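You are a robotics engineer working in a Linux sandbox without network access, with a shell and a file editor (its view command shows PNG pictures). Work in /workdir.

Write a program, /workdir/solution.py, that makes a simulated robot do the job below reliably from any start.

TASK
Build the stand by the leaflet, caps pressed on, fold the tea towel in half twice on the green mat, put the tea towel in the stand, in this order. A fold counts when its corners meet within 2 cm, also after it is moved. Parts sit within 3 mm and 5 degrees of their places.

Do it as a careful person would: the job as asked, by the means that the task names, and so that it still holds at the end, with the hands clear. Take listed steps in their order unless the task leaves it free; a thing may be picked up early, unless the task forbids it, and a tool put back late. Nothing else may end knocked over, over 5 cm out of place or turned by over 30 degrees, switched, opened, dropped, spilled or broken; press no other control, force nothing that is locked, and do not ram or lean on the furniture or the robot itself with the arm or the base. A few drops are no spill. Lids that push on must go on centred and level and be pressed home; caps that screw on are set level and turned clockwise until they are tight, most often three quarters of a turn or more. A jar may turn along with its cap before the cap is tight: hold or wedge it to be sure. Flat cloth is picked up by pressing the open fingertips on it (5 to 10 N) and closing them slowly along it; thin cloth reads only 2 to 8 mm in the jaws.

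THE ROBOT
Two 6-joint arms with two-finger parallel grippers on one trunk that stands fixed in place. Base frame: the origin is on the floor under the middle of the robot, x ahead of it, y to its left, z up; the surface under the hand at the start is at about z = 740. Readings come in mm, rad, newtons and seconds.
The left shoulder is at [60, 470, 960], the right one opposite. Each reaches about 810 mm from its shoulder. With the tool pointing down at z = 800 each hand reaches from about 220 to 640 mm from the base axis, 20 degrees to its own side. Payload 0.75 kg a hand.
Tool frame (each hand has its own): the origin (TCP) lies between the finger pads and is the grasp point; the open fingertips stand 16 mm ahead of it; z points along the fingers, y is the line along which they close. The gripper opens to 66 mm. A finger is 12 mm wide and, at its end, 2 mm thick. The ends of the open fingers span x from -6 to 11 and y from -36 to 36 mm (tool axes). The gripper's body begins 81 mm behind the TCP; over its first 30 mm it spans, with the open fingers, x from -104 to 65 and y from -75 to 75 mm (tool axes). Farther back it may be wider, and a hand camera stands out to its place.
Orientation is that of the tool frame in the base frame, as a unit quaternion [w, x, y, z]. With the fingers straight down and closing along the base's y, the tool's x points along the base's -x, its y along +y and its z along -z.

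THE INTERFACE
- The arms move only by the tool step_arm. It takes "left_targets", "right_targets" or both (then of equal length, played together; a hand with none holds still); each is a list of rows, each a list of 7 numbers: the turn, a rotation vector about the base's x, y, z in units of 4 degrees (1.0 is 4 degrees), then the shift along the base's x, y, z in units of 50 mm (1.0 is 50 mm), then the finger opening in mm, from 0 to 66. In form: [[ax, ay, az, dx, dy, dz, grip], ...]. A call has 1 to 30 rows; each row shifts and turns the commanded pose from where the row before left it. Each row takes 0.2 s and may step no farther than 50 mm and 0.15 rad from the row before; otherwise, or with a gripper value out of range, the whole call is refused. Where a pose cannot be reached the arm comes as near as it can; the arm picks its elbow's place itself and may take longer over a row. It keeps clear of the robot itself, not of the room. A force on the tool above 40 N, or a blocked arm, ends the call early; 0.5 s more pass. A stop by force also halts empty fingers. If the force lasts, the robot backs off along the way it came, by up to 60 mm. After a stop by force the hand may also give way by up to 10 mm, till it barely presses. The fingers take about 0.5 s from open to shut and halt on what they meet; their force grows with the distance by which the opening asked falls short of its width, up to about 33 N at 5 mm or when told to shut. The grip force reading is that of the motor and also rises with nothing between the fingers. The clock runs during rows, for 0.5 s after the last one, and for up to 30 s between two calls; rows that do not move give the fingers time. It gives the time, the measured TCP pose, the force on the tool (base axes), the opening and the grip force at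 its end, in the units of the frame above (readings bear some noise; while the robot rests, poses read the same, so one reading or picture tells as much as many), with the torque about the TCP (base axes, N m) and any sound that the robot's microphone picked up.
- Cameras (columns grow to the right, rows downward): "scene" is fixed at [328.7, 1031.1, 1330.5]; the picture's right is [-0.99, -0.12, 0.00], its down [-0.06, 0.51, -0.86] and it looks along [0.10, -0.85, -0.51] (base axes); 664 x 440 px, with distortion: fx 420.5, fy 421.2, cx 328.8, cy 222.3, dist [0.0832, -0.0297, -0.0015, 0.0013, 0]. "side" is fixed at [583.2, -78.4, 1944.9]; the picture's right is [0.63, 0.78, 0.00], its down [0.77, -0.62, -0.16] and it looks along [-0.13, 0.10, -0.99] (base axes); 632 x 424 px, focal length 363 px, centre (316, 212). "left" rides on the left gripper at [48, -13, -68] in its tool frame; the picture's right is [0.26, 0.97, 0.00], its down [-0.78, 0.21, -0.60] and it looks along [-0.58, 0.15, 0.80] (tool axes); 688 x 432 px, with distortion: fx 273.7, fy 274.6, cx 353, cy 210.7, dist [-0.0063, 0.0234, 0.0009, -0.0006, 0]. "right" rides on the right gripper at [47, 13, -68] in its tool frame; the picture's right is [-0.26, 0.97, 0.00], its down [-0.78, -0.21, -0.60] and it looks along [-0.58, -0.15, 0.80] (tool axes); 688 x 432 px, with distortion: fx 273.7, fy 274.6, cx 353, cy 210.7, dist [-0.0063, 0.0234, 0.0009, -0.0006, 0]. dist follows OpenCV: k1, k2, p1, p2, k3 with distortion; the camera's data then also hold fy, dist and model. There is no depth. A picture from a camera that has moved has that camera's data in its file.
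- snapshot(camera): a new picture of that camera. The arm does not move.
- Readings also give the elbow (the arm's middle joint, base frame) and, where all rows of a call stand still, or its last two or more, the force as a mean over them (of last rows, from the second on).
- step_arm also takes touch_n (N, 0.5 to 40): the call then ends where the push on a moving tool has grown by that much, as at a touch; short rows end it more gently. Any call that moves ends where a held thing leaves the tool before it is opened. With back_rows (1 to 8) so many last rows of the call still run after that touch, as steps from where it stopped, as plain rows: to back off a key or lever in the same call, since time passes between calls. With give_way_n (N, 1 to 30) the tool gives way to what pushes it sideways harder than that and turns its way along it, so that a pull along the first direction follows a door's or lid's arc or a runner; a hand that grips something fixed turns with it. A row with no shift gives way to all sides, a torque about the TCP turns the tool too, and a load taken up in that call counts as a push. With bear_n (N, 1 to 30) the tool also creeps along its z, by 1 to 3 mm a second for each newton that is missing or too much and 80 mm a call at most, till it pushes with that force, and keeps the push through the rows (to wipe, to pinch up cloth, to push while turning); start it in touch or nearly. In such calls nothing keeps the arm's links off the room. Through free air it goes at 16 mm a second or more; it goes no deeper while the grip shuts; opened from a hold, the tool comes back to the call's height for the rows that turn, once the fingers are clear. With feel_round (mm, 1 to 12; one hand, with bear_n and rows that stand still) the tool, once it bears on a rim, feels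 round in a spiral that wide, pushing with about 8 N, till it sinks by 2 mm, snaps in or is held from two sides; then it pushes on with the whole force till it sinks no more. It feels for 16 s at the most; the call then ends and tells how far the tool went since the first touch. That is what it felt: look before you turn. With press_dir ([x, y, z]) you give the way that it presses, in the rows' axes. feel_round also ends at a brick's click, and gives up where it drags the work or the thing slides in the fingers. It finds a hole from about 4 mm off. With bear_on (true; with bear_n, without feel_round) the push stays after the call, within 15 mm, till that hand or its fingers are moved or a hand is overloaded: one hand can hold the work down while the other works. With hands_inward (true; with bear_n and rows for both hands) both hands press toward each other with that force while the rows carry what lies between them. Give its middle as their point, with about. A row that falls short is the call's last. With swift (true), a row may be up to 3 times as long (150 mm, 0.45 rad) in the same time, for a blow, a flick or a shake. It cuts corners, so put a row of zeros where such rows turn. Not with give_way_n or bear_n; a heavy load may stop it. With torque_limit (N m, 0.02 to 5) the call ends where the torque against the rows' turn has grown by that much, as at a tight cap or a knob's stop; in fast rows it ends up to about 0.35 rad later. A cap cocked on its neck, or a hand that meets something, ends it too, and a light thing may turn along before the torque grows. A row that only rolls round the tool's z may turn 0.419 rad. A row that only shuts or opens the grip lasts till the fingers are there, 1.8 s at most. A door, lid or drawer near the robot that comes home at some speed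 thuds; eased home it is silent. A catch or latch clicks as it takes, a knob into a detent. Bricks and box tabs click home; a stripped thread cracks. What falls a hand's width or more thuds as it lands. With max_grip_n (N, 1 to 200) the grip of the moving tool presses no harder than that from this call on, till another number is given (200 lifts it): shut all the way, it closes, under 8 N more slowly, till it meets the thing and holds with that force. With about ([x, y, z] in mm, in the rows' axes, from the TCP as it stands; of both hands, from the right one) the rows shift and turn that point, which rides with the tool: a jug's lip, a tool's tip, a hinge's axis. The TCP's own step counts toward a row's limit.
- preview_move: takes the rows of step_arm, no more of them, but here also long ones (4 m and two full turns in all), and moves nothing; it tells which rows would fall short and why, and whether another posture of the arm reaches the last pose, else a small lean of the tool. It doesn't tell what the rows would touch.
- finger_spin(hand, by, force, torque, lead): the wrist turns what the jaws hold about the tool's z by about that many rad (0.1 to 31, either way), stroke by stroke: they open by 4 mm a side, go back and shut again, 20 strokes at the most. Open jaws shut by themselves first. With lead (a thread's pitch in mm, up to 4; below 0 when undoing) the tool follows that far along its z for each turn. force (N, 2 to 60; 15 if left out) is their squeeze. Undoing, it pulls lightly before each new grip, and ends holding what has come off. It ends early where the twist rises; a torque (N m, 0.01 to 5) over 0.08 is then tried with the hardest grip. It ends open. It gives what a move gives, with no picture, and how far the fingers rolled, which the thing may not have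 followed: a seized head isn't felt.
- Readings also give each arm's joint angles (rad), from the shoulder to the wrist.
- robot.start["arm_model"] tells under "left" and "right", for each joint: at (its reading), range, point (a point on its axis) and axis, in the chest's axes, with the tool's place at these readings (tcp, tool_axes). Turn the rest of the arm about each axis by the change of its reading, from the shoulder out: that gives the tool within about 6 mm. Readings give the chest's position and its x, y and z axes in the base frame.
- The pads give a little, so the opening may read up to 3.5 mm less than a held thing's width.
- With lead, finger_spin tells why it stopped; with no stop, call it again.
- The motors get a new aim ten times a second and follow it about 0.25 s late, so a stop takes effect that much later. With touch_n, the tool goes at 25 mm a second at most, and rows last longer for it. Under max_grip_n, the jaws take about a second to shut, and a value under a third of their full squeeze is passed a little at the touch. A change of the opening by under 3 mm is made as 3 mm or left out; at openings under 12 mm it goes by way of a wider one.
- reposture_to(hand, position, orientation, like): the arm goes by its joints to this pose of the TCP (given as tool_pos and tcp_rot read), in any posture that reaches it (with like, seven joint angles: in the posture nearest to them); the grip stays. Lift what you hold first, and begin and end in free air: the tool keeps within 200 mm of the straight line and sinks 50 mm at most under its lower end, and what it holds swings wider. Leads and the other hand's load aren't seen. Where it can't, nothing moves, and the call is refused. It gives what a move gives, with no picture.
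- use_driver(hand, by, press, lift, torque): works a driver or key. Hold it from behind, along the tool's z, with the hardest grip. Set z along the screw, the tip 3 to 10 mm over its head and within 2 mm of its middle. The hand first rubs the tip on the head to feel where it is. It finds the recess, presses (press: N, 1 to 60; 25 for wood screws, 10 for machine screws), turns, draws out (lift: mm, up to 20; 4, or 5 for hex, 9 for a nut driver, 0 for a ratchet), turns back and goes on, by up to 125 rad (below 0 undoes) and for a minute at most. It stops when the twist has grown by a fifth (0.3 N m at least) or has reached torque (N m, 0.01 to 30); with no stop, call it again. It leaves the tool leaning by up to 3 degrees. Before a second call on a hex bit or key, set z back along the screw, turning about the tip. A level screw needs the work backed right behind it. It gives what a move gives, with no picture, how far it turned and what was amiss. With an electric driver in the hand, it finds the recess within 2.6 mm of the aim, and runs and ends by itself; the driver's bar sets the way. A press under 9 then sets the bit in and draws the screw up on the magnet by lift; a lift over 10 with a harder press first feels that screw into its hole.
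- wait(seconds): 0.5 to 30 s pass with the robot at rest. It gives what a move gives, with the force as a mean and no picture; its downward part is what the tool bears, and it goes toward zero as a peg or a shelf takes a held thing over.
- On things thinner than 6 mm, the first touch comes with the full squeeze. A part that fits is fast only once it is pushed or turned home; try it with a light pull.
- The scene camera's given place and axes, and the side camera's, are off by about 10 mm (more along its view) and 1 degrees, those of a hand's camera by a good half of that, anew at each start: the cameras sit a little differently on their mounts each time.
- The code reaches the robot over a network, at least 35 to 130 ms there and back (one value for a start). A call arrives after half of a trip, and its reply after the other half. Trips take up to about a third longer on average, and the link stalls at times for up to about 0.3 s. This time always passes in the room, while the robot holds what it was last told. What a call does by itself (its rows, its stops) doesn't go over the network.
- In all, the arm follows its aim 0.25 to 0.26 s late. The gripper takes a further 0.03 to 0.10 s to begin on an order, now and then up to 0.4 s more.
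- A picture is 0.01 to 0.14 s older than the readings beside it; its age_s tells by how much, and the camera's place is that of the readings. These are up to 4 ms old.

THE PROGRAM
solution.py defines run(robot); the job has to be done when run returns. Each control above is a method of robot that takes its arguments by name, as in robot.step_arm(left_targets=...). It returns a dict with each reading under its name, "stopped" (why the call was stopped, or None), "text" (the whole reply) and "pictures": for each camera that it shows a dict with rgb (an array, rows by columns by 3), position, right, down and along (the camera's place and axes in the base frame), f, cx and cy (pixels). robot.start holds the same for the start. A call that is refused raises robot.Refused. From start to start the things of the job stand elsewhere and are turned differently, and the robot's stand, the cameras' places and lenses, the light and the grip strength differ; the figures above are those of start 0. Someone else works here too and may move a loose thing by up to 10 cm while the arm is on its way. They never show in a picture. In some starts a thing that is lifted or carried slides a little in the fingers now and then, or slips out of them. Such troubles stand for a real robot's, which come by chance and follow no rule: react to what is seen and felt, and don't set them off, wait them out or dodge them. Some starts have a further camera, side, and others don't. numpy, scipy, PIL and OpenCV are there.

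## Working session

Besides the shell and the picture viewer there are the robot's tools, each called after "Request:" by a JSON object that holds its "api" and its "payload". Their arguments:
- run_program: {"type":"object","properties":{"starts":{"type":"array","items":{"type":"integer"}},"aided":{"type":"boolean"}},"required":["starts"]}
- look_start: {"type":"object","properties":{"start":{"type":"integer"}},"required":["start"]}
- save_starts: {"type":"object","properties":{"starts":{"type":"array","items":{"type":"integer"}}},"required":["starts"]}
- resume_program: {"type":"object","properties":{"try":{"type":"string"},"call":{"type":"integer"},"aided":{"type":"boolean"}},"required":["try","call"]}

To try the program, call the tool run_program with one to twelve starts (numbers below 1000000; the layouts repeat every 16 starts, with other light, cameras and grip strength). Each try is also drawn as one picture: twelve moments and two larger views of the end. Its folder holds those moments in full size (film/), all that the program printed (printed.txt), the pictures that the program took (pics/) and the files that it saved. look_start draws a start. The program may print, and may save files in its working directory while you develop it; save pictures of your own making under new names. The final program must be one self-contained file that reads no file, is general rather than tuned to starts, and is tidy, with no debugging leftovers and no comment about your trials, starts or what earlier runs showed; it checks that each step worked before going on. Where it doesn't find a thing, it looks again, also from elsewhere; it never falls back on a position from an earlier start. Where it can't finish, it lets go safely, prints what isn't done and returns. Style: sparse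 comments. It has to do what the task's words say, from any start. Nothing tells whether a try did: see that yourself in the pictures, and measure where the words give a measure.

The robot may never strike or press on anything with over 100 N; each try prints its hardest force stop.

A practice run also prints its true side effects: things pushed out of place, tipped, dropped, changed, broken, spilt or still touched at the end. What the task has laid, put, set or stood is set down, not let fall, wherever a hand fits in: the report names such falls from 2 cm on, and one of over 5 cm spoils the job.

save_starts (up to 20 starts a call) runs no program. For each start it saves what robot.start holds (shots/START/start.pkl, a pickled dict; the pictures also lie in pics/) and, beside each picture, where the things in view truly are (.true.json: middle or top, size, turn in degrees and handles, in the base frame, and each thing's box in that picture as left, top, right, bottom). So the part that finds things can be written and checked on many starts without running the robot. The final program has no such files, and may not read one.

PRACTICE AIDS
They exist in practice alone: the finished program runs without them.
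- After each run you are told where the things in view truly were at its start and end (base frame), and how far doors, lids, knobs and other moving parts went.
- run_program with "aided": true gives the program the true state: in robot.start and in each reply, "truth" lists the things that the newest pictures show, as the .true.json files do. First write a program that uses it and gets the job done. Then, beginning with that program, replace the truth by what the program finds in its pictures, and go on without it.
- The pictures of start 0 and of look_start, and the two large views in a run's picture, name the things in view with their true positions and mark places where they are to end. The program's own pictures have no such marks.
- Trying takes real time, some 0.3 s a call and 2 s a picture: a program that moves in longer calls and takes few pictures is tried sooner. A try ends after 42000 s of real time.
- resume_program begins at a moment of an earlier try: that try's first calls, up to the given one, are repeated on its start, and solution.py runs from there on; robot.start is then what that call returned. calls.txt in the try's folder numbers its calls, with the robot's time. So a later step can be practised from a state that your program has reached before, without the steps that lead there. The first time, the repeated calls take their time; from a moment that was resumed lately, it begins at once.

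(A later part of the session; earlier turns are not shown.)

Request:
{"api": "run_program", "payload": {"starts": [222,223,224,225,226,227,228,229,230,231,232,233], "aided": true}}

```text
start 222: the program ran to its end; ended at 1985 s after 1180 calls; force stops 0; side effects: none; picture: runs/139_start222/film.png
truly, at the start (base frame, mm): stand middle [426.0, -362.0, 779.0], turned -79.0 degrees; long slat middle [308.0, 405.0, 755.0], turned -89.0 degrees; long slat middle [351.0, 406.0, 754.0], turned -90.0 degrees; long slat middle [394.0, 351.0, 754.0], turned -89.0 degrees; long slat middle [436.0, 406.0, 754.0], turned -90.0 degrees; short slat middle [479.0, 447.0, 754.0], turned -90.0 degrees; short slat middle [522.0, 447.0, 754.0], turned -90.0 degrees; short slat middle [564.0, 447.0, 754.0], turned -90.0 degrees; short slat middle [603.0, 493.0, 754.0], turned -91.0 degrees; price board middle [426.0, -362.0, 778.0], turned -79.0 degrees; dowel cap middle [503.0, 300.0, 758.0], turned 128.0 degrees; dowel cap middle [581.0, 302.0, 758.0], turned -156.0 degrees; tea towel middle [418.0, 38.0, 741.0], its own corners [[313.0, 266.0, 750.0], [246.0, -128.0, 741.0], [517.0, -184.0, 741.0], [583.0, 211.0, 741.0]], 100% lying open; green mat top [435.0, -20.0, 740.0], turned -90.0 degrees; stand top [426.0, -362.0, 752.0], turned -79.0 degrees; slat board middle [458.0, 406.0, 744.0], turned -90.0 degrees
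truly, at the end (base frame, mm): stand middle [404.0, -366.0, 779.0], turned -76.0 degrees; long slat middle [429.0, -463.0, 757.0], turned -166.0 degrees; long slat middle [379.0, -269.0, 757.0], turned -166.0 degrees; long slat middle [429.0, -463.0, 779.0], turned -166.0 degrees; long slat middle [380.0, -268.0, 779.0], turned -166.0 degrees; short slat middle [530.0, -333.0, 768.0], turned -76.0 degrees; short slat middle [279.0, -399.0, 768.0], turned -76.0 degrees; short slat middle [531.0, -334.0, 790.0], turned -76.0 degrees; short slat middle [277.0, -399.0, 790.0], turned -76.0 degrees; price board middle [531.0, -334.0, 822.0], turned -76.0 degrees; dowel cap middle [303.0, -495.0, 806.0], turned 32.0 degrees; dowel cap middle [253.0, -301.0, 806.0], turned 166.0 degrees; tea towel middle [438.0, -369.0, 758.0], its own corners [[324.0, -332.0, 753.0], [336.0, -328.0, 760.0], [327.0, -330.0, 757.0], [339.0, -333.0, 755.0]], 26% lying open; green mat top [435.0, -20.0, 740.0], turned -90.0 degrees; stand top [404.0, -366.0, 752.0], turned -76.0 degrees; slat board middle [458.0, 406.0, 744.0], turned -90.0 degrees

start 223: the program ran to its end; ended at 1705 s after 1032 calls; force stops 0; side effects: none; picture: runs/139_start223/film.png
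truly, at the start (base frame, mm): stand middle [499.0, -368.0, 779.0], turned -113.0 degrees; long slat middle [344.0, 441.0, 754.0], turned -88.0 degrees; long slat middle [387.0, 443.0, 754.0], turned -88.0 degrees; long slat middle [429.0, 444.0, 754.0], turned -88.0 degrees; long slat middle [472.0, 445.0, 754.0], turned -88.0 degrees; short slat middle [514.0, 486.0, 754.0], turned -88.0 degrees; short slat middle [557.0, 487.0, 754.0], turned -88.0 degrees; short slat middle [604.0, 345.0, 754.0], turned -86.0 degrees; short slat middle [642.0, 490.0, 754.0], turned -88.0 degrees; price board middle [499.0, -368.0, 778.0], turned -113.0 degrees; dowel cap middle [540.0, 296.0, 758.0], turned -163.0 degrees; dowel cap middle [734.0, 379.0, 749.0], turned -129.0 degrees; tea towel middle [481.0, -11.0, 741.0], its own corners [[366.0, 214.0, 741.0], [316.0, -185.0, 741.0], [590.0, -229.0, 741.0], [640.0, 169.0, 741.0]], 100% lying open; green mat top [485.0, 30.0, 740.0], turned -90.0 degrees; stand top [499.0, -368.0, 752.0], turned -113.0 degrees
truly, at the end (base frame, mm): stand middle [497.0, -368.0, 779.0], turned -114.0 degrees; long slat middle [456.0, -458.0, 757.0], turned 156.0 degrees; long slat middle [537.0, -277.0, 757.0], turned 156.0 degrees; long slat middle [457.0, -459.0, 779.0], turned 156.0 degrees; long slat middle [538.0, -276.0, 779.0], turned 156.0 degrees; short slat middle [615.0, -420.0, 768.0], turned -114.0 degrees; short slat middle [378.0, -314.0, 768.0], turned -114.0 degrees; short slat middle [616.0, -420.0, 790.0], turned -114.0 degrees; short slat middle [377.0, -314.0, 790.0], turned -114.0 degrees; price board middle [616.0, -421.0, 822.0], turned -114.0 degrees; dowel cap middle [337.0, -407.0, 806.0], turned 123.0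 degrees; dowel cap middle [418.0, -224.0, 806.0], turned 166.0 degrees; tea towel middle [500.0, -375.0, 758.0], its own corners [[441.0, -274.0, 753.0], [450.0, -279.0, 765.0], [446.0, -275.0, 756.0], [444.0, -281.0, 755.0]], 27% lying open; green mat top [485.0, 30.0, 740.0], turned -90.0 degrees; stand top [497.0, -368.0, 752.0], turned -114.0 degrees; slat board middle [494.0, 446.0, 744.0], turned -88.0 degrees

start 224: the program ran to its end; ended at 1877 s after 1082 calls; force stops 0; side effects: none; picture: runs/139_start224/film.png
truly, at the start (base frame, mm): stand middle [499.0, -344.0, 779.0], turned -98.0 degrees; long slat middle [328.0, 432.0, 754.0], turned -87.0 degrees; long slat middle [371.0, 435.0, 754.0], turned -87.0 degrees; long slat middle [414.0, 437.0, 754.0], turned -87.0 degrees; long slat middle [457.0, 440.0, 754.0], turned -87.0 degrees; short slat middle [497.0, 482.0, 754.0], turned -87.0 degrees; short slat middle [540.0, 484.0, 754.0], turned -87.0 degrees; short slat middle [583.0, 486.0, 754.0], turned -87.0 degrees; short slat middle [628.0, 520.0, 754.0], turned 86.0 degrees; price board middle [499.0, -344.0, 778.0], turned -98.0 degrees; dowel cap middle [514.0, 295.0, 758.0], turned -160.0 degrees; dowel cap middle [628.0, 310.0, 758.0], turned -46.0 degrees; tea towel middle [433.0, 32.0, 741.0], its own corners [[327.0, 261.0, 741.0], [262.0, -134.0, 733.0], [532.0, -190.0, 741.0], [599.0, 205.0, 741.0]], 100% lying open; green mat top [485.0, 30.0, 740.0], turned -90.0 degrees; stand top [499.0, -344.0, 752.0], turned -98.0 degrees
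truly, at the end (base frame, mm): stand middle [487.0, -344.0, 779.0], turned -97.0 degrees; long slat middle [475.0, -443.0, 757.0], turned 173.0 degrees; long slat middle [500.0, -245.0, 757.0], turned 172.0 degrees; long slat middle [474.0, -443.0, 779.0], turned 173.0 degrees; long slat middle [501.0, -244.0, 779.0], turned 173.0 degrees; short slat middle [617.0, -361.0, 768.0], turned -97.0 degrees; short slat middle [358.0, -327.0, 768.0], turned -98.0 degrees; short slat middle [616.0, -361.0, 790.0], turned -97.0 degrees; short slat middle [358.0, -327.0, 790.0], turned 83.0 degrees; price board middle [617.0, -361.0, 822.0], turned -97.0 degrees; dowel cap middle [345.0, -427.0, 806.0], turned 129.0 degrees; dowel cap middle [371.0, -228.0, 806.0], turned -99.0 degrees; tea towel middle [496.0, -348.0, 758.0], its own corners [[408.0, -275.0, 753.0], [423.0, -271.0, 764.0], [412.0, -272.0, 756.0], [413.0, -273.0, 755.0]], 26% lying open; green mat top [485.0, 30.0, 740.0], turned -90.0 degrees; stand top [487.0, -344.0, 752.0], turned -97.0 degrees; slat board middle [478.0, 441.0, 744.0], turned -87.0 degrees

start 225: the program ran to its end; ended at 2320 s after 1352 calls; force stops 0; side effects: none; picture: runs/139_start225/film.png
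truly, at the start (base frame, mm): stand middle [416.0, -447.0, 779.0], turned -88.0 degrees; long slat middle [296.0, 313.0, 755.0], turned -88.0 degrees; long slat middle [339.0, 315.0, 755.0], turned -88.0 degrees; long slat middle [381.0, 316.0, 755.0], turned -88.0 degrees; long slat middle [424.0, 317.0, 755.0], turned -88.0 degrees; short slat middle [466.0, 358.0, 755.0], turned -88.0 degrees; short slat middle [746.0, 321.0, 745.0], turned 77.0 degrees; short slat middle [554.0, 219.0, 755.0], turned -89.0 degrees; short slat middle [638.0, 433.0, 745.0], turned -80.0 degrees; price board middle [416.0, -447.0, 778.0], turned -88.0 degrees; dowel cap middle [470.0, 206.0, 759.0], turned -132.0 degrees; dowel cap middle [596.0, 246.0, 759.0], turned -10.0 degrees; tea towel middle [420.0, -58.0, 741.0], its own corners [[224.0, 102.0, 741.0], [339.0, -283.0, 741.0], [607.0, -213.0, 741.0], [492.0, 171.0, 740.0]], 100% lying open; green mat top [435.0, -70.0, 740.0], turned -90.0 degrees; stand top [416.0, -447.0, 752.0], turned -88.0 degrees; slat board middle [446.0, 317.0, 745.0], turned -88.0 degrees
truly, at the end (base frame, mm): stand middle [411.0, -448.0, 779.0], turned -88.0 degrees; long slat middle [416.0, -547.0, 757.0], turned -178.0 degrees; long slat middle [408.0, -348.0, 757.0], turned -178.0 degrees; long slat middle [415.0, -548.0, 779.0], turned -178.0 degrees; long slat middle [408.0, -348.0, 779.0], turned -178.0 degrees; short slat middle [542.0, -444.0, 768.0], turned -88.0 degrees; short slat middle [281.0, -453.0, 790.0], turned 92.0 degrees; short slat middle [282.0, -453.0, 768.0], turned -88.0 degrees; short slat middle [541.0, -444.0, 790.0], turned -88.0 degrees; price board middle [541.0, -444.0, 822.0], turned -88.0 degrees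; dowel cap middle [285.0, -552.0, 806.0], turned 123.0 degrees; dowel cap middle [278.0, -353.0, 806.0], turned -75.0 degrees; tea towel middle [424.0, -450.0, 759.0], its own corners [[317.0, -390.0, 753.0], [333.0, -392.0, 761.0], [323.0, -391.0, 757.0], [332.0, -397.0, 755.0]], 25% lying open; green mat top [435.0, -70.0, 740.0], turned -90.0 degrees; stand top [411.0, -448.0, 752.0], turned -88.0 degrees; slat board middle [444.0, 316.0, 744.0], turned -89.0 degrees
Stopped at matching the corners again: the right arm cannot reach [ 310. -410.  769.]. Not done: matching the corners again, final, side.

start 226: the program ran to its end; ended at 1957 s after 1152 calls; force stops 0; side effects: none; picture: runs/139_start226/film.png
truly, at the start (base frame, mm): stand middle [503.0, -452.0, 779.0], turned -92.0 degrees; long slat middle [317.0, 219.0, 754.0], turned 80.0 degrees; long slat middle [376.0, 346.0, 754.0], turned -91.0 degrees; long slat middle [419.0, 346.0, 754.0], turned -91.0 degrees; long slat middle [462.0, 345.0, 754.0], turned -91.0 degrees; short slat middle [505.0, 384.0, 754.0], turned -91.0 degrees; short slat middle [548.0, 384.0, 754.0], turned -91.0 degrees; short slat middle [628.0, 419.0, 754.0], turned -96.0 degrees; short slat middle [716.0, 313.0, 745.0], turned 92.0 degrees; price board middle [503.0, -452.0, 778.0], turned -92.0 degrees; dowel cap middle [547.0, 194.0, 758.0], turned 164.0 degrees; dowel cap middle [609.0, 207.0, 758.0], turned 115.0 degrees; tea towel middle [490.0, -91.0, 741.0], its own corners [[287.0, 60.0, 741.0], [418.0, -320.0, 741.0], [683.0, -240.0, 745.0], [553.0, 140.0, 741.0]], 100% lying open; green mat top [485.0, -70.0, 740.0], turned -90.0 degrees; stand top [503.0, -452.0, 752.0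], turned -92.0 degrees; slat board middle [483.0, 345.0, 744.0], turned -91.0 degrees
truly, at the end (base frame, mm): stand middle [492.0, -449.0, 779.0], turned -92.0 degrees; long slat middle [496.0, -349.0, 757.0], turned -2.0 degrees; long slat middle [489.0, -549.0, 757.0], turned 178.0 degrees; long slat middle [489.0, -549.0, 779.0], turned 178.0 degrees; long slat middle [496.0, -349.0, 779.0], turned 178.0 degrees; short slat middle [621.0, -454.0, 768.0], turned -92.0 degrees; short slat middle [363.0, -446.0, 768.0], turned -92.0 degrees; short slat middle [622.0, -454.0, 790.0], turned -92.0 degrees; short slat middle [361.0, -445.0, 790.0], turned 88.0 degrees; price board middle [622.0, -453.0, 822.0], turned -92.0 degrees; dowel cap middle [359.0, -545.0, 806.0], turned 77.0 degrees; dowel cap middle [365.0, -345.0, 806.0], turned 58.0 degrees; tea towel middle [513.0, -463.0, 758.0], its own corners [[420.0, -396.0, 753.0], [428.0, -391.0, 761.0], [424.0, -394.0, 756.0], [426.0, -396.0, 755.0]], 26% lying open; green mat top [485.0, -70.0, 740.0], turned -90.0 degrees; stand top [492.0, -449.0, 752.0], turned -92.0 degrees; slat board middle [483.0, 345.0, 744.0], turned -91.0 degrees

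start 227: the program ran to its end; ended at 2027 s after 1198 calls; force stops 0; side effects: none; picture: runs/139_start227/film.png
truly, at the start (base frame, mm): stand middle [405.0, -316.0, 779.0], turned -94.0 degrees; long slat middle [285.0, 445.0, 754.0], turned -90.0 degrees; long slat middle [328.0, 445.0, 754.0], turned -90.0 degrees; long slat middle [371.0, 445.0, 754.0], turned -90.0 degrees; long slat middle [413.0, 445.0, 754.0], turned -90.0 degrees; short slat middle [456.0, 485.0, 754.0], turned -90.0 degrees; short slat middle [499.0, 485.0, 754.0], turned -90.0 degrees; short slat middle [542.0, 485.0, 754.0], turned -90.0 degrees; short slat middle [621.0, 513.0, 751.0], turned -103.0 degrees; price board middle [405.0, -316.0, 778.0], turned -94.0 degrees; dowel cap middle [459.0, 288.0, 758.0], turned 162.0 degrees; dowel cap middle [674.0, 352.0, 749.0], turned -136.0 degrees; tea towel middle [377.0, 69.0, 740.0], its own corners [[295.0, 304.0, 760.0], [210.0, -77.0, 705.0], [453.0, -162.0, 741.0], [559.0, 224.0, 741.0]], 100% lying open; green mat top [435.0, 30.0, 740.0], turned -90.0 degrees; stand top [405.0, -316.0, 752.0], turned -94.0 degrees; slat board middle [435.0, 445.0, 744.0], turned -90.0 degrees
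truly, at the end (base frame, mm): stand middle [397.0, -315.0, 779.0], turned -93.0 degrees; long slat middle [393.0, -416.0, 757.0], turned 177.0 degrees; long slat middle [401.0, -215.0, 757.0], turned 178.0 degrees; long slat middle [393.0, -416.0, 779.0], turned 177.0 degrees; long slat middle [402.0, -214.0, 779.0], turned 177.0 degrees; short slat middle [527.0, -321.0, 768.0], turned -93.0 degrees; short slat middle [267.0, -309.0, 768.0], turned -93.0 degrees; short slat middle [527.0, -322.0, 790.0], turned -93.0 degrees; short slat middle [266.0, -310.0, 790.0], turned -93.0 degrees; price board middle [527.0, -322.0, 822.0], turned -93.0 degrees; dowel cap middle [262.0, -409.0, 806.0], turned 95.0 degrees; dowel cap middle [272.0, -209.0, 806.0], turned 178.0 degrees; tea towel middle [417.0, -322.0, 760.0], its own corners [[320.0, -272.0, 753.0], [322.0, -246.0, 756.0], [315.0, -252.0, 754.0], [335.0, -278.0, 754.0]], 26% lying open; green mat top [435.0, 30.0, 740.0], turned -90.0 degrees; stand top [397.0, -315.0, 752.0], turned -93.0 degrees; slat board middle [435.0, 445.0, 744.0], turned -90.0 degrees

start 228: the program ran to its end; ended at 1699 s after 1029 calls; force stops 0; side effects: none; picture: runs/139_start228/film.png
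truly, at the start (base frame, mm): stand middle [430.0, -313.0, 779.0], turned -94.0 degrees; long slat middle [283.0, 462.0, 754.0], turned -87.0 degrees; long slat middle [326.0, 464.0, 754.0], turned -87.0 degrees; long slat middle [368.0, 467.0, 754.0], turned -87.0 degrees; long slat middle [411.0, 469.0, 754.0], turned -87.0 degrees; short slat middle [452.0, 511.0, 754.0], turned -87.0 degrees; short slat middle [494.0, 514.0, 754.0], turned -87.0 degrees; short slat middle [537.0, 516.0, 754.0], turned -87.0 degrees; short slat middle [580.0, 518.0, 754.0], turned -87.0 degrees; price board middle [430.0, -313.0, 778.0], turned -94.0 degrees; dowel cap middle [518.0, 356.0, 758.0], turned 86.0 degrees; dowel cap middle [741.0, 383.0, 749.0], turned -113.0 degrees; tea towel middle [420.0, 69.0, 741.0], its own corners [[259.0, 263.0, 741.0], [296.0, -135.0, 741.0], [572.0, -121.0, 741.0], [535.0, 279.0, 741.0]], 100% lying open; green mat top [435.0, 30.0, 740.0], turned -90.0 degrees; stand top [430.0, -313.0, 752.0], turned -94.0 degrees
truly, at the end (base frame, mm): stand middle [420.0, -310.0, 779.0], turned -94.0 degrees; long slat middle [413.0, -409.0, 757.0], turned 176.0 degrees; long slat middle [428.0, -210.0, 757.0], turned 176.0 degrees; long slat middle [413.0, -410.0, 779.0], turned 176.0 degrees; long slat middle [427.0, -210.0, 779.0], turned 176.0 degrees; short slat middle [550.0, -319.0, 768.0], turned -94.0 degrees; short slat middle [291.0, -301.0, 768.0], turned -94.0 degrees; short slat middle [550.0, -320.0, 790.0], turned -94.0 degrees; short slat middle [290.0, -301.0, 790.0], turned -94.0 degrees; price board middle [550.0, -320.0, 822.0], turned -94.0 degrees; dowel cap middle [283.0, -401.0, 806.0], turned 2.0 degrees; dowel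 cap middle [297.0, -201.0, 806.0], turned -177.0 degrees; tea towel middle [440.0, -318.0, 758.0], its own corners [[352.0, -260.0, 753.0], [340.0, -246.0, 761.0], [339.0, -244.0, 754.0], [360.0, -267.0, 754.0]], 27% lying open; green mat top [435.0, 30.0, 740.0], turned -90.0 degrees; stand top [420.0, -310.0, 752.0], turned -94.0 degrees; slat board middle [433.0, 470.0, 744.0], turned -87.0 degrees

start 229: the program ran to its end; ended at 2007 s after 1201 calls; force stops 2, the hardest at 40 N; side effects: none; picture: runs/139_start229/film.png
truly, at the start (base frame, mm): stand middle [500.0, -488.0, 779.0], turned -97.0 degrees; long slat middle [338.0, 315.0, 754.0], turned -89.0 degrees; long slat middle [380.0, 316.0, 754.0], turned -89.0 degrees; long slat middle [423.0, 316.0, 754.0], turned -89.0 degrees; long slat middle [466.0, 317.0, 754.0], turned -89.0 degrees; short slat middle [508.0, 357.0, 754.0], turned -89.0 degrees; short slat middle [551.0, 358.0, 754.0], turned -89.0 degrees; short slat middle [594.0, 358.0, 754.0], turned -89.0 degrees; short slat middle [723.0, 323.0, 751.0], turned 159.0 degrees; price board middle [500.0, -488.0, 778.0], turned -97.0 degrees; dowel cap middle [534.0, 192.0, 758.0], turned -89.0 degrees; dowel cap middle [708.0, 175.0, 749.0], turned 138.0 degrees; tea towel middle [446.0, -78.0, 741.0], its own corners [[371.0, 160.0, 753.0], [257.0, -220.0, 727.0], [515.0, -311.0, 741.0], [633.0, 72.0, 741.0]], 100% lying open; green mat top [485.0, -120.0, 740.0], turned -90.0 degrees; stand top [500.0, -488.0, 752.0], turned -97.0 degrees; slat board middle [488.0, 317.0, 744.0], turned -89.0 degrees
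truly, at the end (base frame, mm): stand middle [496.0, -488.0, 779.0], turned -96.0 degrees; long slat middle [485.0, -586.0, 757.0], turned 174.0 degrees; long slat middle [508.0, -387.0, 779.0], turned 174.0 degrees; long slat middle [508.0, -388.0, 757.0], turned 174.0 degrees; long slat middle [486.0, -587.0, 779.0], turned 174.0 degrees; short slat middle [625.0, -502.0, 768.0], turned -96.0 degrees; short slat middle [366.0, -473.0, 790.0], turned -96.0 degrees; short slat middle [367.0, -473.0, 768.0], turned -96.0 degrees; short slat middle [625.0, -502.0, 790.0], turned 84.0 degrees; price board middle [625.0, -503.0, 822.0], turned -96.0 degrees; dowel cap middle [356.0, -572.0, 806.0], turned 174.0 degrees; dowel cap middle [378.0, -374.0, 806.0], turned 74.0 degrees; tea towel middle [503.0, -499.0, 758.0], its own corners [[417.0, -423.0, 753.0], [424.0, -423.0, 764.0], [424.0, -422.0, 758.0], [423.0, -426.0, 755.0]], 26% lying open; green mat top [485.0, -120.0, 740.0], turned -90.0 degrees; stand top [496.0, -488.0, 752.0], turned -96.0 degrees; slat board middle [488.0, 317.0, 744.0], turned -89.0 degrees

start 230: the program ran to its end; ended at 1175 s after 680 calls; force stops 0; side effects: none; picture: runs/139_start230/film.png
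truly, at the start (base frame, mm): stand middle [431.0, -323.0, 779.0], turned -76.0 degrees; long slat middle [296.0, 456.0, 754.0], turned -89.0 degrees; long slat middle [339.0, 457.0, 754.0], turned -89.0 degrees; long slat middle [382.0, 378.0, 754.0], turned 90.0 degrees; long slat middle [424.0, 458.0, 754.0], turned -89.0 degrees; short slat middle [467.0, 499.0, 754.0], turned -89.0 degrees; short slat middle [513.0, 545.0, 754.0], turned 90.0 degrees; short slat middle [552.0, 500.0, 754.0], turned -89.0 degrees; short slat middle [674.0, 524.0, 745.0], turned 80.0 degrees; price board middle [431.0, -323.0, 778.0], turned -76.0 degrees; dowel cap middle [503.0, 283.0, 751.0], turned 13.0 degrees; dowel cap middle [606.0, 349.0, 758.0], turned -93.0 degrees; tea towel middle [361.0, 25.0, 740.0], its own corners [[247.0, 251.0, 741.0], [213.0, -147.0, 708.0], [467.0, -194.0, 741.0], [520.0, 204.0, 741.0]], 100% lying open; green mat top [435.0, 30.0, 740.0], turned -90.0 degrees; stand top [431.0, -323.0, 752.0], turned -76.0 degrees; stand leaflet middle [740.0, 9.0, 873.0], turned -83.0 degrees
truly, at the end (base frame, mm): stand middle [429.0, -324.0, 779.0], turned -76.0 degrees; long slat middle [454.0, -421.0, 757.0], turned -166.0 degrees; long slat middle [406.0, -226.0, 757.0], turned -166.0 degrees; long slat middle [453.0, -420.0, 779.0], turned 14.0 degrees; long slat middle [406.0, -226.0, 779.0], turned -166.0 degrees; short slat middle [556.0, -293.0, 768.0], turned -76.0 degrees; short slat middle [303.0, -355.0, 768.0], turned 104.0 degrees; short slat middle [556.0, -293.0, 790.0], turned -76.0 degrees; short slat middle [303.0, -354.0, 790.0], turned -76.0 degrees; price board middle [453.0, -508.0, 747.0], turned -171.0 degrees; dowel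 cap middle [503.0, 283.0, 751.0], turned 13.0 degrees; dowel cap middle [606.0, 349.0, 758.0], turned -93.0 degrees; tea towel middle [453.0, 65.0, 741.0], its own corners [[307.0, 270.0, 741.0], [317.0, -131.0, 741.0], [591.0, -131.0, 741.0], [581.0, 267.0, 741.0]], 100% lying open; green mat top [435.0, 30.0, 740.0], turned -90.0 degrees; stand top [429.0, -324.0, 752.0], turned -76.0 degrees; slat board middle [446.0, 459.0, 744.0], turned -89.0 degrees
Stopped at part 9 of the stand: a price board is not where it was. Not done: part 9 of the stand, cap 1, cap 2, the first fold, the second fold, smoothing the hem, matching the corners, putting the towel in the stand, laying the towel flat, matching the corners again, final, side.

start 231: the program ran to its end; ended at 1773 s after 1055 calls; force stops 0; side effects: none; picture: runs/139_start231/film.png
truly, at the start (base frame, mm): stand middle [449.0, -460.0, 779.0], turned -70.0 degrees; long slat middle [282.0, 308.0, 754.0], turned -89.0 degrees; long slat middle [325.0, 309.0, 754.0], turned -89.0 degrees; long slat middle [368.0, 309.0, 754.0], turned -89.0 degrees; long slat middle [411.0, 310.0, 754.0], turned -89.0 degrees; short slat middle [453.0, 350.0, 754.0], turned -89.0 degrees; short slat middle [496.0, 351.0, 754.0], turned -89.0 degrees; short slat middle [539.0, 352.0, 754.0], turned -89.0 degrees; short slat middle [745.0, 324.0, 745.0], turned -96.0 degrees; price board middle [449.0, -460.0, 778.0], turned -70.0 degrees; dowel cap middle [508.0, 181.0, 758.0], turned -2.0 degrees; dowel cap middle [688.0, 157.0, 749.0], turned 123.0 degrees; tea towel middle [411.0, -118.0, 741.0], its own corners [[320.0, 118.0, 741.0], [229.0, -273.0, 741.0], [496.0, -346.0, 741.0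], [588.0, 44.0, 741.0]], 100% lying open; green mat top [435.0, -120.0, 740.0], turned -90.0 degrees; stand top [449.0, -460.0, 752.0], turned -70.0 degrees; slat board middle [432.0, 310.0, 744.0], turned -89.0 degrees
truly, at the end (base frame, mm): stand middle [446.0, -459.0, 779.0], turned -70.0 degrees; long slat middle [480.0, -553.0, 757.0], turned -160.0 degrees; long slat middle [412.0, -364.0, 757.0], turned -160.0 degrees; long slat middle [480.0, -552.0, 779.0], turned -160.0 degrees; long slat middle [412.0, -364.0, 779.0], turned -160.0 degrees; short slat middle [567.0, -414.0, 768.0], turned 110.0 degrees; short slat middle [324.0, -504.0, 768.0], turned 110.0 degrees; short slat middle [567.0, -415.0, 790.0], turned 110.0 degrees; short slat middle [324.0, -503.0, 790.0], turned 110.0 degrees; price board middle [568.0, -415.0, 822.0], turned -70.0 degrees; dowel cap middle [357.0, -597.0, 806.0], turned -108.0 degrees; dowel cap middle [289.0, -409.0, 806.0], turned 46.0 degrees; tea towel middle [465.0, -467.0, 758.0], its own corners [[342.0, -429.0, 753.0], [358.0, -444.0, 762.0], [354.0, -448.0, 758.0], [363.0, -470.0, 755.0]], 28% lying open; green mat top [435.0, -120.0, 740.0], turned -90.0 degrees; stand top [446.0, -459.0, 752.0], turned -70.0 degrees; slat board middle [432.0, 310.0, 744.0], turned -89.0 degrees

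start 232: the program ran to its end; ended at 2174 s after 1274 calls; force stops 0; side effects: none; picture: runs/139_start232/film.png
truly, at the start (base frame, mm): stand middle [429.0, -386.0, 779.0], turned -69.0 degrees; long slat middle [285.0, 395.0, 754.0], turned -90.0 degrees; long slat middle [328.0, 395.0, 754.0], turned -90.0 degrees; long slat middle [731.0, 380.0, 745.0], turned 57.0 degrees; long slat middle [413.0, 395.0, 754.0], turned -90.0 degrees; short slat middle [456.0, 435.0, 754.0], turned -90.0 degrees; short slat middle [500.0, 463.0, 754.0], turned -95.0 degrees; short slat middle [542.0, 435.0, 754.0], turned -90.0 degrees; short slat middle [585.0, 435.0, 754.0], turned -90.0 degrees; price board middle [429.0, -386.0, 778.0], turned -69.0 degrees; dowel cap middle [480.0, 270.0, 758.0], turned -90.0 degrees; dowel cap middle [523.0, 274.0, 758.0], turned 10.0 degrees; tea towel middle [408.0, -51.0, 741.0], its own corners [[208.0, 103.0, 737.0], [332.0, -279.0, 741.0], [599.0, -202.0, 741.0], [474.0, 179.0, 741.0]], 100% lying open; green mat top [435.0, -20.0, 740.0], turned -90.0 degrees; stand top [429.0, -386.0, 752.0], turned -69.0 degrees; slat board middle [435.0, 395.0, 744.0], turned -90.0 degrees
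truly, at the end (base frame, mm): stand middle [425.0, -387.0, 779.0], turned -70.0 degrees; long slat middle [459.0, -480.0, 757.0], turned -160.0 degrees; long slat middle [392.0, -293.0, 757.0], turned -160.0 degrees; long slat middle [392.0, -293.0, 779.0], turned -160.0 degrees; long slat middle [459.0, -480.0, 779.0], turned -160.0 degrees; short slat middle [548.0, -343.0, 768.0], turned -70.0 degrees; short slat middle [303.0, -431.0, 768.0], turned -70.0 degrees; short slat middle [548.0, -343.0, 790.0], turned -70.0 degrees; short slat middle [302.0, -431.0, 790.0], turned -70.0 degrees; price board middle [547.0, -343.0, 822.0], turned -70.0 degrees; dowel cap middle [336.0, -525.0, 806.0], turned 169.0 degrees; dowel cap middle [269.0, -337.0, 806.0], turned -53.0 degrees; tea towel middle [446.0, -385.0, 758.0], its own corners [[340.0, -367.0, 753.0], [333.0, -357.0, 762.0], [321.0, -360.0, 758.0], [348.0, -361.0, 755.0]], 29% lying open; green mat top [435.0, -20.0, 740.0], turned -90.0 degrees; stand top [425.0, -387.0, 752.0], turned -70.0 degrees; slat board middle [435.0, 395.0, 744.0], turned -90.0 degrees
Stopped at matching the corners again: the right arm cannot reach [ 331. -380.  769.]. Not done: matching the corners again, final, side.

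start 233: the program ran to its end; ended at 1803 s after 1069 calls; force stops 0; side effects: none; picture: runs/139_start233/film.png
truly, at the start (base frame, mm): stand middle [501.0, -383.0, 779.0], turned -77.0 degrees; long slat middle [338.0, 394.0, 754.0], turned -93.0 degrees; long slat middle [381.0, 392.0, 754.0], turned -93.0 degrees; long slat middle [423.0, 390.0, 754.0], turned -93.0 degrees; long slat middle [466.0, 388.0, 754.0], turned -93.0 degrees; short slat middle [511.0, 426.0, 754.0], turned -93.0 degrees; short slat middle [754.0, 363.0, 745.0], turned 103.0 degrees; short slat middle [596.0, 421.0, 754.0], turned -93.0 degrees; short slat middle [639.0, 419.0, 754.0], turned -93.0 degrees; price board middle [501.0, -383.0, 778.0], turned -77.0 degrees; dowel cap middle [548.0, 357.0, 758.0], turned 177.0 degrees; dowel cap middle [642.0, 241.0, 758.0], turned -170.0 degrees; tea towel middle [525.0, -4.0, 741.0], its own corners [[364.0, 190.0, 741.0], [401.0, -208.0, 741.0], [677.0, -194.0, 741.0], [640.0, 206.0, 741.0]], 100% lying open; green mat top [485.0, -20.0, 740.0], turned -90.0 degrees; stand top [501.0, -383.0, 752.0], turned -77.0 degrees; slat board middle [488.0, 387.0, 744.0], turned -93.0 degrees
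truly, at the end (base frame, mm): stand middle [486.0, -384.0, 779.0], turned -75.0 degrees; long slat middle [513.0, -480.0, 757.0], turned -164.0 degrees; long slat middle [460.0, -287.0, 757.0], turned -164.0 degrees; long slat middle [512.0, -481.0, 779.0], turned -164.0 degrees; long slat middle [459.0, -287.0, 779.0], turned -165.0 degrees; short slat middle [611.0, -350.0, 768.0], turned -75.0 degrees; short slat middle [360.0, -418.0, 790.0], turned 106.0 degrees; short slat middle [361.0, -418.0, 768.0], turned -75.0 degrees; short slat middle [611.0, -350.0, 790.0], turned -75.0 degrees; price board middle [612.0, -349.0, 822.0], turned -74.0 degrees; dowel cap middle [334.0, -322.0, 806.0], turned 109.0 degrees; dowel cap middle [387.0, -515.0, 806.0], turned 80.0 degrees; tea towel middle [495.0, -391.0, 761.0], its own corners [[390.0, -375.0, 753.0], [390.0, -344.0, 755.0], [380.0, -348.0, 754.0], [400.0, -372.0, 755.0]], 25% lying open; green mat top [485.0, -20.0, 740.0], turned -90.0 degrees; stand top [486.0, -384.0, 752.0], turned -75.0 degrees; slat board middle [488.0, 387.0, 744.0], turned -93.0 degrees
```

```bash
cd /workdir/dev && cat > t103.py <<'E'
# all stages for a run: RUNS ; prints per peek tag list
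import re,sys,glob,numpy as np
tags=sys.argv[1].split(',')
for r in sys.argv[2:]:
  for d in sorted(glob.glob(f'/workdir/runs/{r}*')):
    L=open(d+'/log.txt').read().split('\n'); out=d.split('/')[-1][9:]; f=lambda v:''.join(f'{x:4.0f}' for x in v)
    A=[(i,np.radians(float(l.split(']')[1].split()[0]))) for i,l in enumerate(L) if re.match(r'(OPEN left|INSIDE|CLOSED) \[',l) and not (l.startswith('OPEN') and i<max([0]+[k for k,m in enumerate(L) if m.startswith('FAR [')]))]
    n=0
    for tag in tags:
        P=[(i,l) for i,l in enumerate(L) if re.match(rf'PEEK \d+ {tag} ',l)]
        if not P: out+=' |'; continue
        i,l=P[-1]; c=np.array(eval(l.split()[3]),float); n+=1
        if tag in('laid1','end'): out+=f" |L{f((c[3]-c[0])[:2])} R{f((c[2]-c[1])[:2])}"; continue
        a=min(A,key=lambda p:abs(p[0]-i))[1] if A else 0
        q=c[[0,3,2,1]]; w=max((np.linalg.norm(q[i]-q[j]),i+1,j+1) for i in range(4) for j in range(i)); q=(q-q[0])[1:]
        s=q[:,0]*np.cos(a)+q[:,1]*np.sin(a); e=-q[:,0]*np.sin(a)+q[:,1]*np.cos(a)
        out+=f" |s{f(s)} e{f(e)} z{q[2,2]:2.0f} w{w[0]:2.0f}:{w[1]}{w[2]}"
    if n: print(out)
E
python3 t103.py laid1,end,done,jogged 139; echo; python3 t103.py stowed,final,side0,side1 139; grep TROUBLE ../runs/139*/log.txt | cut -c9-190
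```

```text
222 |L   2  -9 R   8   0 |L   4 -11 R   9  -2 |s   3   6  -0 e -10   1 -17 z 9 w20:43 |s   3   4  -2 e -10   3  -1 z 9 w13:32
223 |L   1  -4 R  12   2 |L   2  -5 R  17  -2 |s  -0   5  -2 e  -5  -1 -16 z 9 w18:41 |s  -0   5  -1 e  -4   1  -6 z 9 w11:41
224 |L   6  -3 R  18   5 |L   9  -2 R  18  -6 |s  11  17   8 e  -5  -4 -31 z 7 w32:41 |s   9  16  12 e  -3   1  -7 z 7 w16:31
225 |L   2  -5 R   6   4 |L   3  -5 R  13  -1 |s   2  10   5 e  -5  -8 -23 z 8 w25:41 |s   1   9   4 e  -1   6   1 z 7 w12:31
226 |L   6  -6 R   6   1 |L   6   1 R  12  -1 |s   6  10   6 e  -0   1 -18 z 9 w21:41 |s   6  10   5 e   1   3  -2 z10 w11:41
227 |L  -1  -5 R  12   1 |L   0  -3 R   8  -8 |s   0   4  -5 e  -4   8 -11 z10 w22:43 |s  -1   2  -7 e  -4  12   8 z 7 w16:32
228 |L   0  -8 R   9  -1 |L   1  -4 R  15  -1 |s   1   5  -3 e  -4  14  -8 z11 w23:43 |s   1   6  -6 e  -4  20  18 z 8 w25:32
229 |L   8  -6 R  11   0 |L   7  -6 R  14  -2 |s   8  18  10 e  -6  -9 -23 z10 w27:41 |s   7  20  11 e  -7  -5  -3 z 6 w21:31
231 |L -36   6 R   2   7 |L -36   5 R   2   4 |s -36 -11 -11 e   4   6 -12 z15 w36:21 |s -37 -11 -11 e   3   6  -2 z10 w37:21
232 |L   7  -6 R   7   2 |L   7  -4 R  10  -5 |s   7  10   8 e  -4  12 -10 z11 w22:43 |s   7  10   6 e  -4  21  16 z 9 w25:32
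233 |L  -1  -4 R   9   3 |L   0  -4 R  12  -3 |s  -1   7  -2 e  -5  -6 -20 z 8 w22:41 |s  -1   7  -3 e  -2  -1  -5 z 7 w11:43

222 |s  -5  -1  -1 e -15  -5 -20 z10 w22:41 |s  -4   1   1 e -15  -4 -11 z 9 w15:21 |s  -4   0   1 e -15  -3 -12 z 8 w15:21 |s  -5   1   1 e -14  -3 -13 z 7 w15:21
223 |s  -5   0  -7 e  -5  -2 -16 z10 w21:41 |s  -5   1  -7 e  -5  -4  -8 z 9 w14:41 |s  -6   0  -8 e  -5  -3  -8 z 9 w14:41 |s  -5   1  -1 e  -6  -5 -10 z12 w16:41
224 |s   1  -0  -6 e -13 -13 -31 z 9 w33:41 |s   4   1  -2 e  -5  -3 -10 z 8 w13:41 |s   4   1  -2 e  -5  -3 -10 z 8 w13:41 |s   3   3   6 e  -5  -4 -14 z11 w19:41
225 |s  -8  -1  -4 e -14  -7 -16 z 8 w19:41 | | |
226 |s  -0   3  -1 e  -6  -4 -22 z 9 w24:41 |s  -1   1  -1 e  -4  -1  -8 z13 w15:41 |s  -1   1  -2 e  -5  -4  -8 z13 w15:41 |s   0   2   5 e  -6  -4  -8 z 8 w12:41
227 |s  -5  20  16 e -16   6  -5 z 7 w33:32 |s  -5  20  15 e -15   5   4 z 3 w32:32 |s  -4  20  16 e -15   7   1 z 5 w33:32 |s  -5  20  26 e -15   6  -1 z 3 w35:42
228 |s  -7  16   3 e -11  13  10 z10 w34:32 |s  -8  15   3 e  -9  15  14 z 7 w33:32 |s  -8  15   3 e  -9  15  14 z 7 w33:32 |s  -6  15  13 e  -8  14  13 z 8 w31:32
229 |s  -3   3  -8 e -10 -15 -25 z12 w29:41 |s  -3   3  -7 e  -6  -8  -7 z11 w15:41 |s  -3   3  -7 e  -6  -8  -7 z11 w15:41 |s  -2   2   1 e  -6  -7  -7 z11 w13:41
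231 |s -48 -23 -23 e  -5  -5 -11 z11 w48:21 |s -48 -23 -23 e  -5  -5 -11 z11 w48:21 |s -47 -23 -22 e  -6  -5 -11 z11 w47:21 |s -46 -22 -20 e  -6  -5 -10 z 9 w46:21
232 |s   2  13  11 e  -8  15   2 z 8 w26:32 | | |
233 |s   8  24  35 e  -9  14   3 z 5 w35:41 |s   1  27  31 e -11   1  -9 z 3 w32:41 |s   1  27  31 e -11   1  -9 z 3 w32:41 |s   0  29  30 e -10   2  -9 z 2 w31:32
139_start222/log.txt:TROUBLE 216 the right hand missed a long slat | add fetch_and_mount take_to_mount take
139_start224/log.txt:TROUBLE 449 the left hand missed a short slat | add fetch_and_mount pass_slat hand_over take
139_start225/log.txt:TROUBLE 572 a move was stopped: stopped in row 5 (left hand): the held thing left the tool; the commanded pose is now the measured one | add fetch_and_mount pass
139_start225/log.txt:TROUBLE 1261 the right arm cannot reach [ 314. -409.  769.] | match_again even_out jog drag move_together follow
139_start225/log.txt:TROUBLE 1277 the right arm cannot reach [ 313. -409.  769.] | match_again even_out jog drag move_together follow
139_start225/log.txt:TROUBLE 1293 the right arm cannot reach [ 313. -409.  769.] | match_again even_out jog drag move_together follow
139_start225/log.txt:TROUBLE 1309 the right arm cannot reach [ 310. -409.  769.] | match_again even_out jog drag move_together follow
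139_start225/log.txt:TROUBLE 1330 the right arm cannot reach [ 308. -410.  769.] | match_again even_out jog drag move_together follow
139_start225/log.txt:TROUBLE 1348 the right arm cannot reach [ 310. -410.  769.] | match_again even_out jog drag move_together follow
139_start227/log.txt:TROUBLE 575 the left hand missed a short slat | add fetch_and_mount pass_slat hand_over take
139_start227/log.txt:TROUBLE 709 a cap or its dowel is not where it was | add_cap set_cap over_dowel
139_start229/log.txt:TROUBLE 214 the right hand missed a long slat | add fetch_and_mount take_to_mount take
139_start229/log.txt:TROUBLE 404 a short slat is not where it was | add fetch_and_mount take_to_mount measure
139_start229/log.txt:TROUBLE 641 no short slat was found | add fetch_and_mount pass_slat
139_start230/log.txt:TROUBLE 243 a move was stopped: stopped in row 5 (right hand): the held thing left the tool; the commanded pose is now the measured one | add fetch_and_mount mou
139_start230/log.txt:TROUBLE 600 a move was stopped: stopped in row 8 (right hand): the held thing left the tool; the commanded pose is now the measured one | add fetch_and_mount mou
139_start230/log.txt:TROUBLE 618 a price board is not where it was | add fetch_and_mount take_to_mount measure
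139_start230/log.txt:TROUBLE 633 a price board is not where it was | add fetch_and_mount take_to_mount measure
139_start230/log.txt:TROUBLE 648 a price board is not where it was | add fetch_and_mount take_to_mount measure
139_start230/log.txt:TROUBLE 662 a price board is not where it was | add fetch_and_mount take_to_mount measure
139_start230/log.txt:TROUBLE 677 a price board is not where it was | add fetch_and_mount take_to_mount measure
139_start231/log.txt:TROUBLE 165 the right hand missed a long slat | add fetch_and_mount take_to_mount take
139_start232/log.txt:TROUBLE 438 a long slat is not where it was | add fetch_and_mount pass_slat measure
139_start232/log.txt:TROUBLE 491 the left hand missed a tipped long slat | add fetch_and_mount pass_slat hand_over take
139_start232/log.txt:TROUBLE 544 the left hand missed a tipped long slat | add fetch_and_mount pass_slat hand_over take
139_start232/log.txt:TROUBLE 1180 the right arm cannot reach [ 332. -378.  769.] | match_again even_out jog drag move_together follow
139_start232/log.txt:TROUBLE 1197 the right arm cannot reach [ 332. -379.  769.] | match_again even_out jog drag move_together follow
139_start232/log.txt:TROUBLE 1215 the right arm cannot reach [ 331. -378.  769.] | match_again even_out jog drag move_together follow
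139_start232/log.txt:TROUBLE 1232 the right arm cannot reach [ 332. -379.  769.] | match_again even_out jog drag move_together follow
139_start232/log.txt:TROUBLE 1252 the right arm cannot reach [ 330. -380.  769.] | match_again even_out jog drag move_together follow
139_start232/log.txt:TROUBLE 1270 the right arm cannot reach [ 331. -380.  769.] | match_again even_out jog drag move_together follow
```

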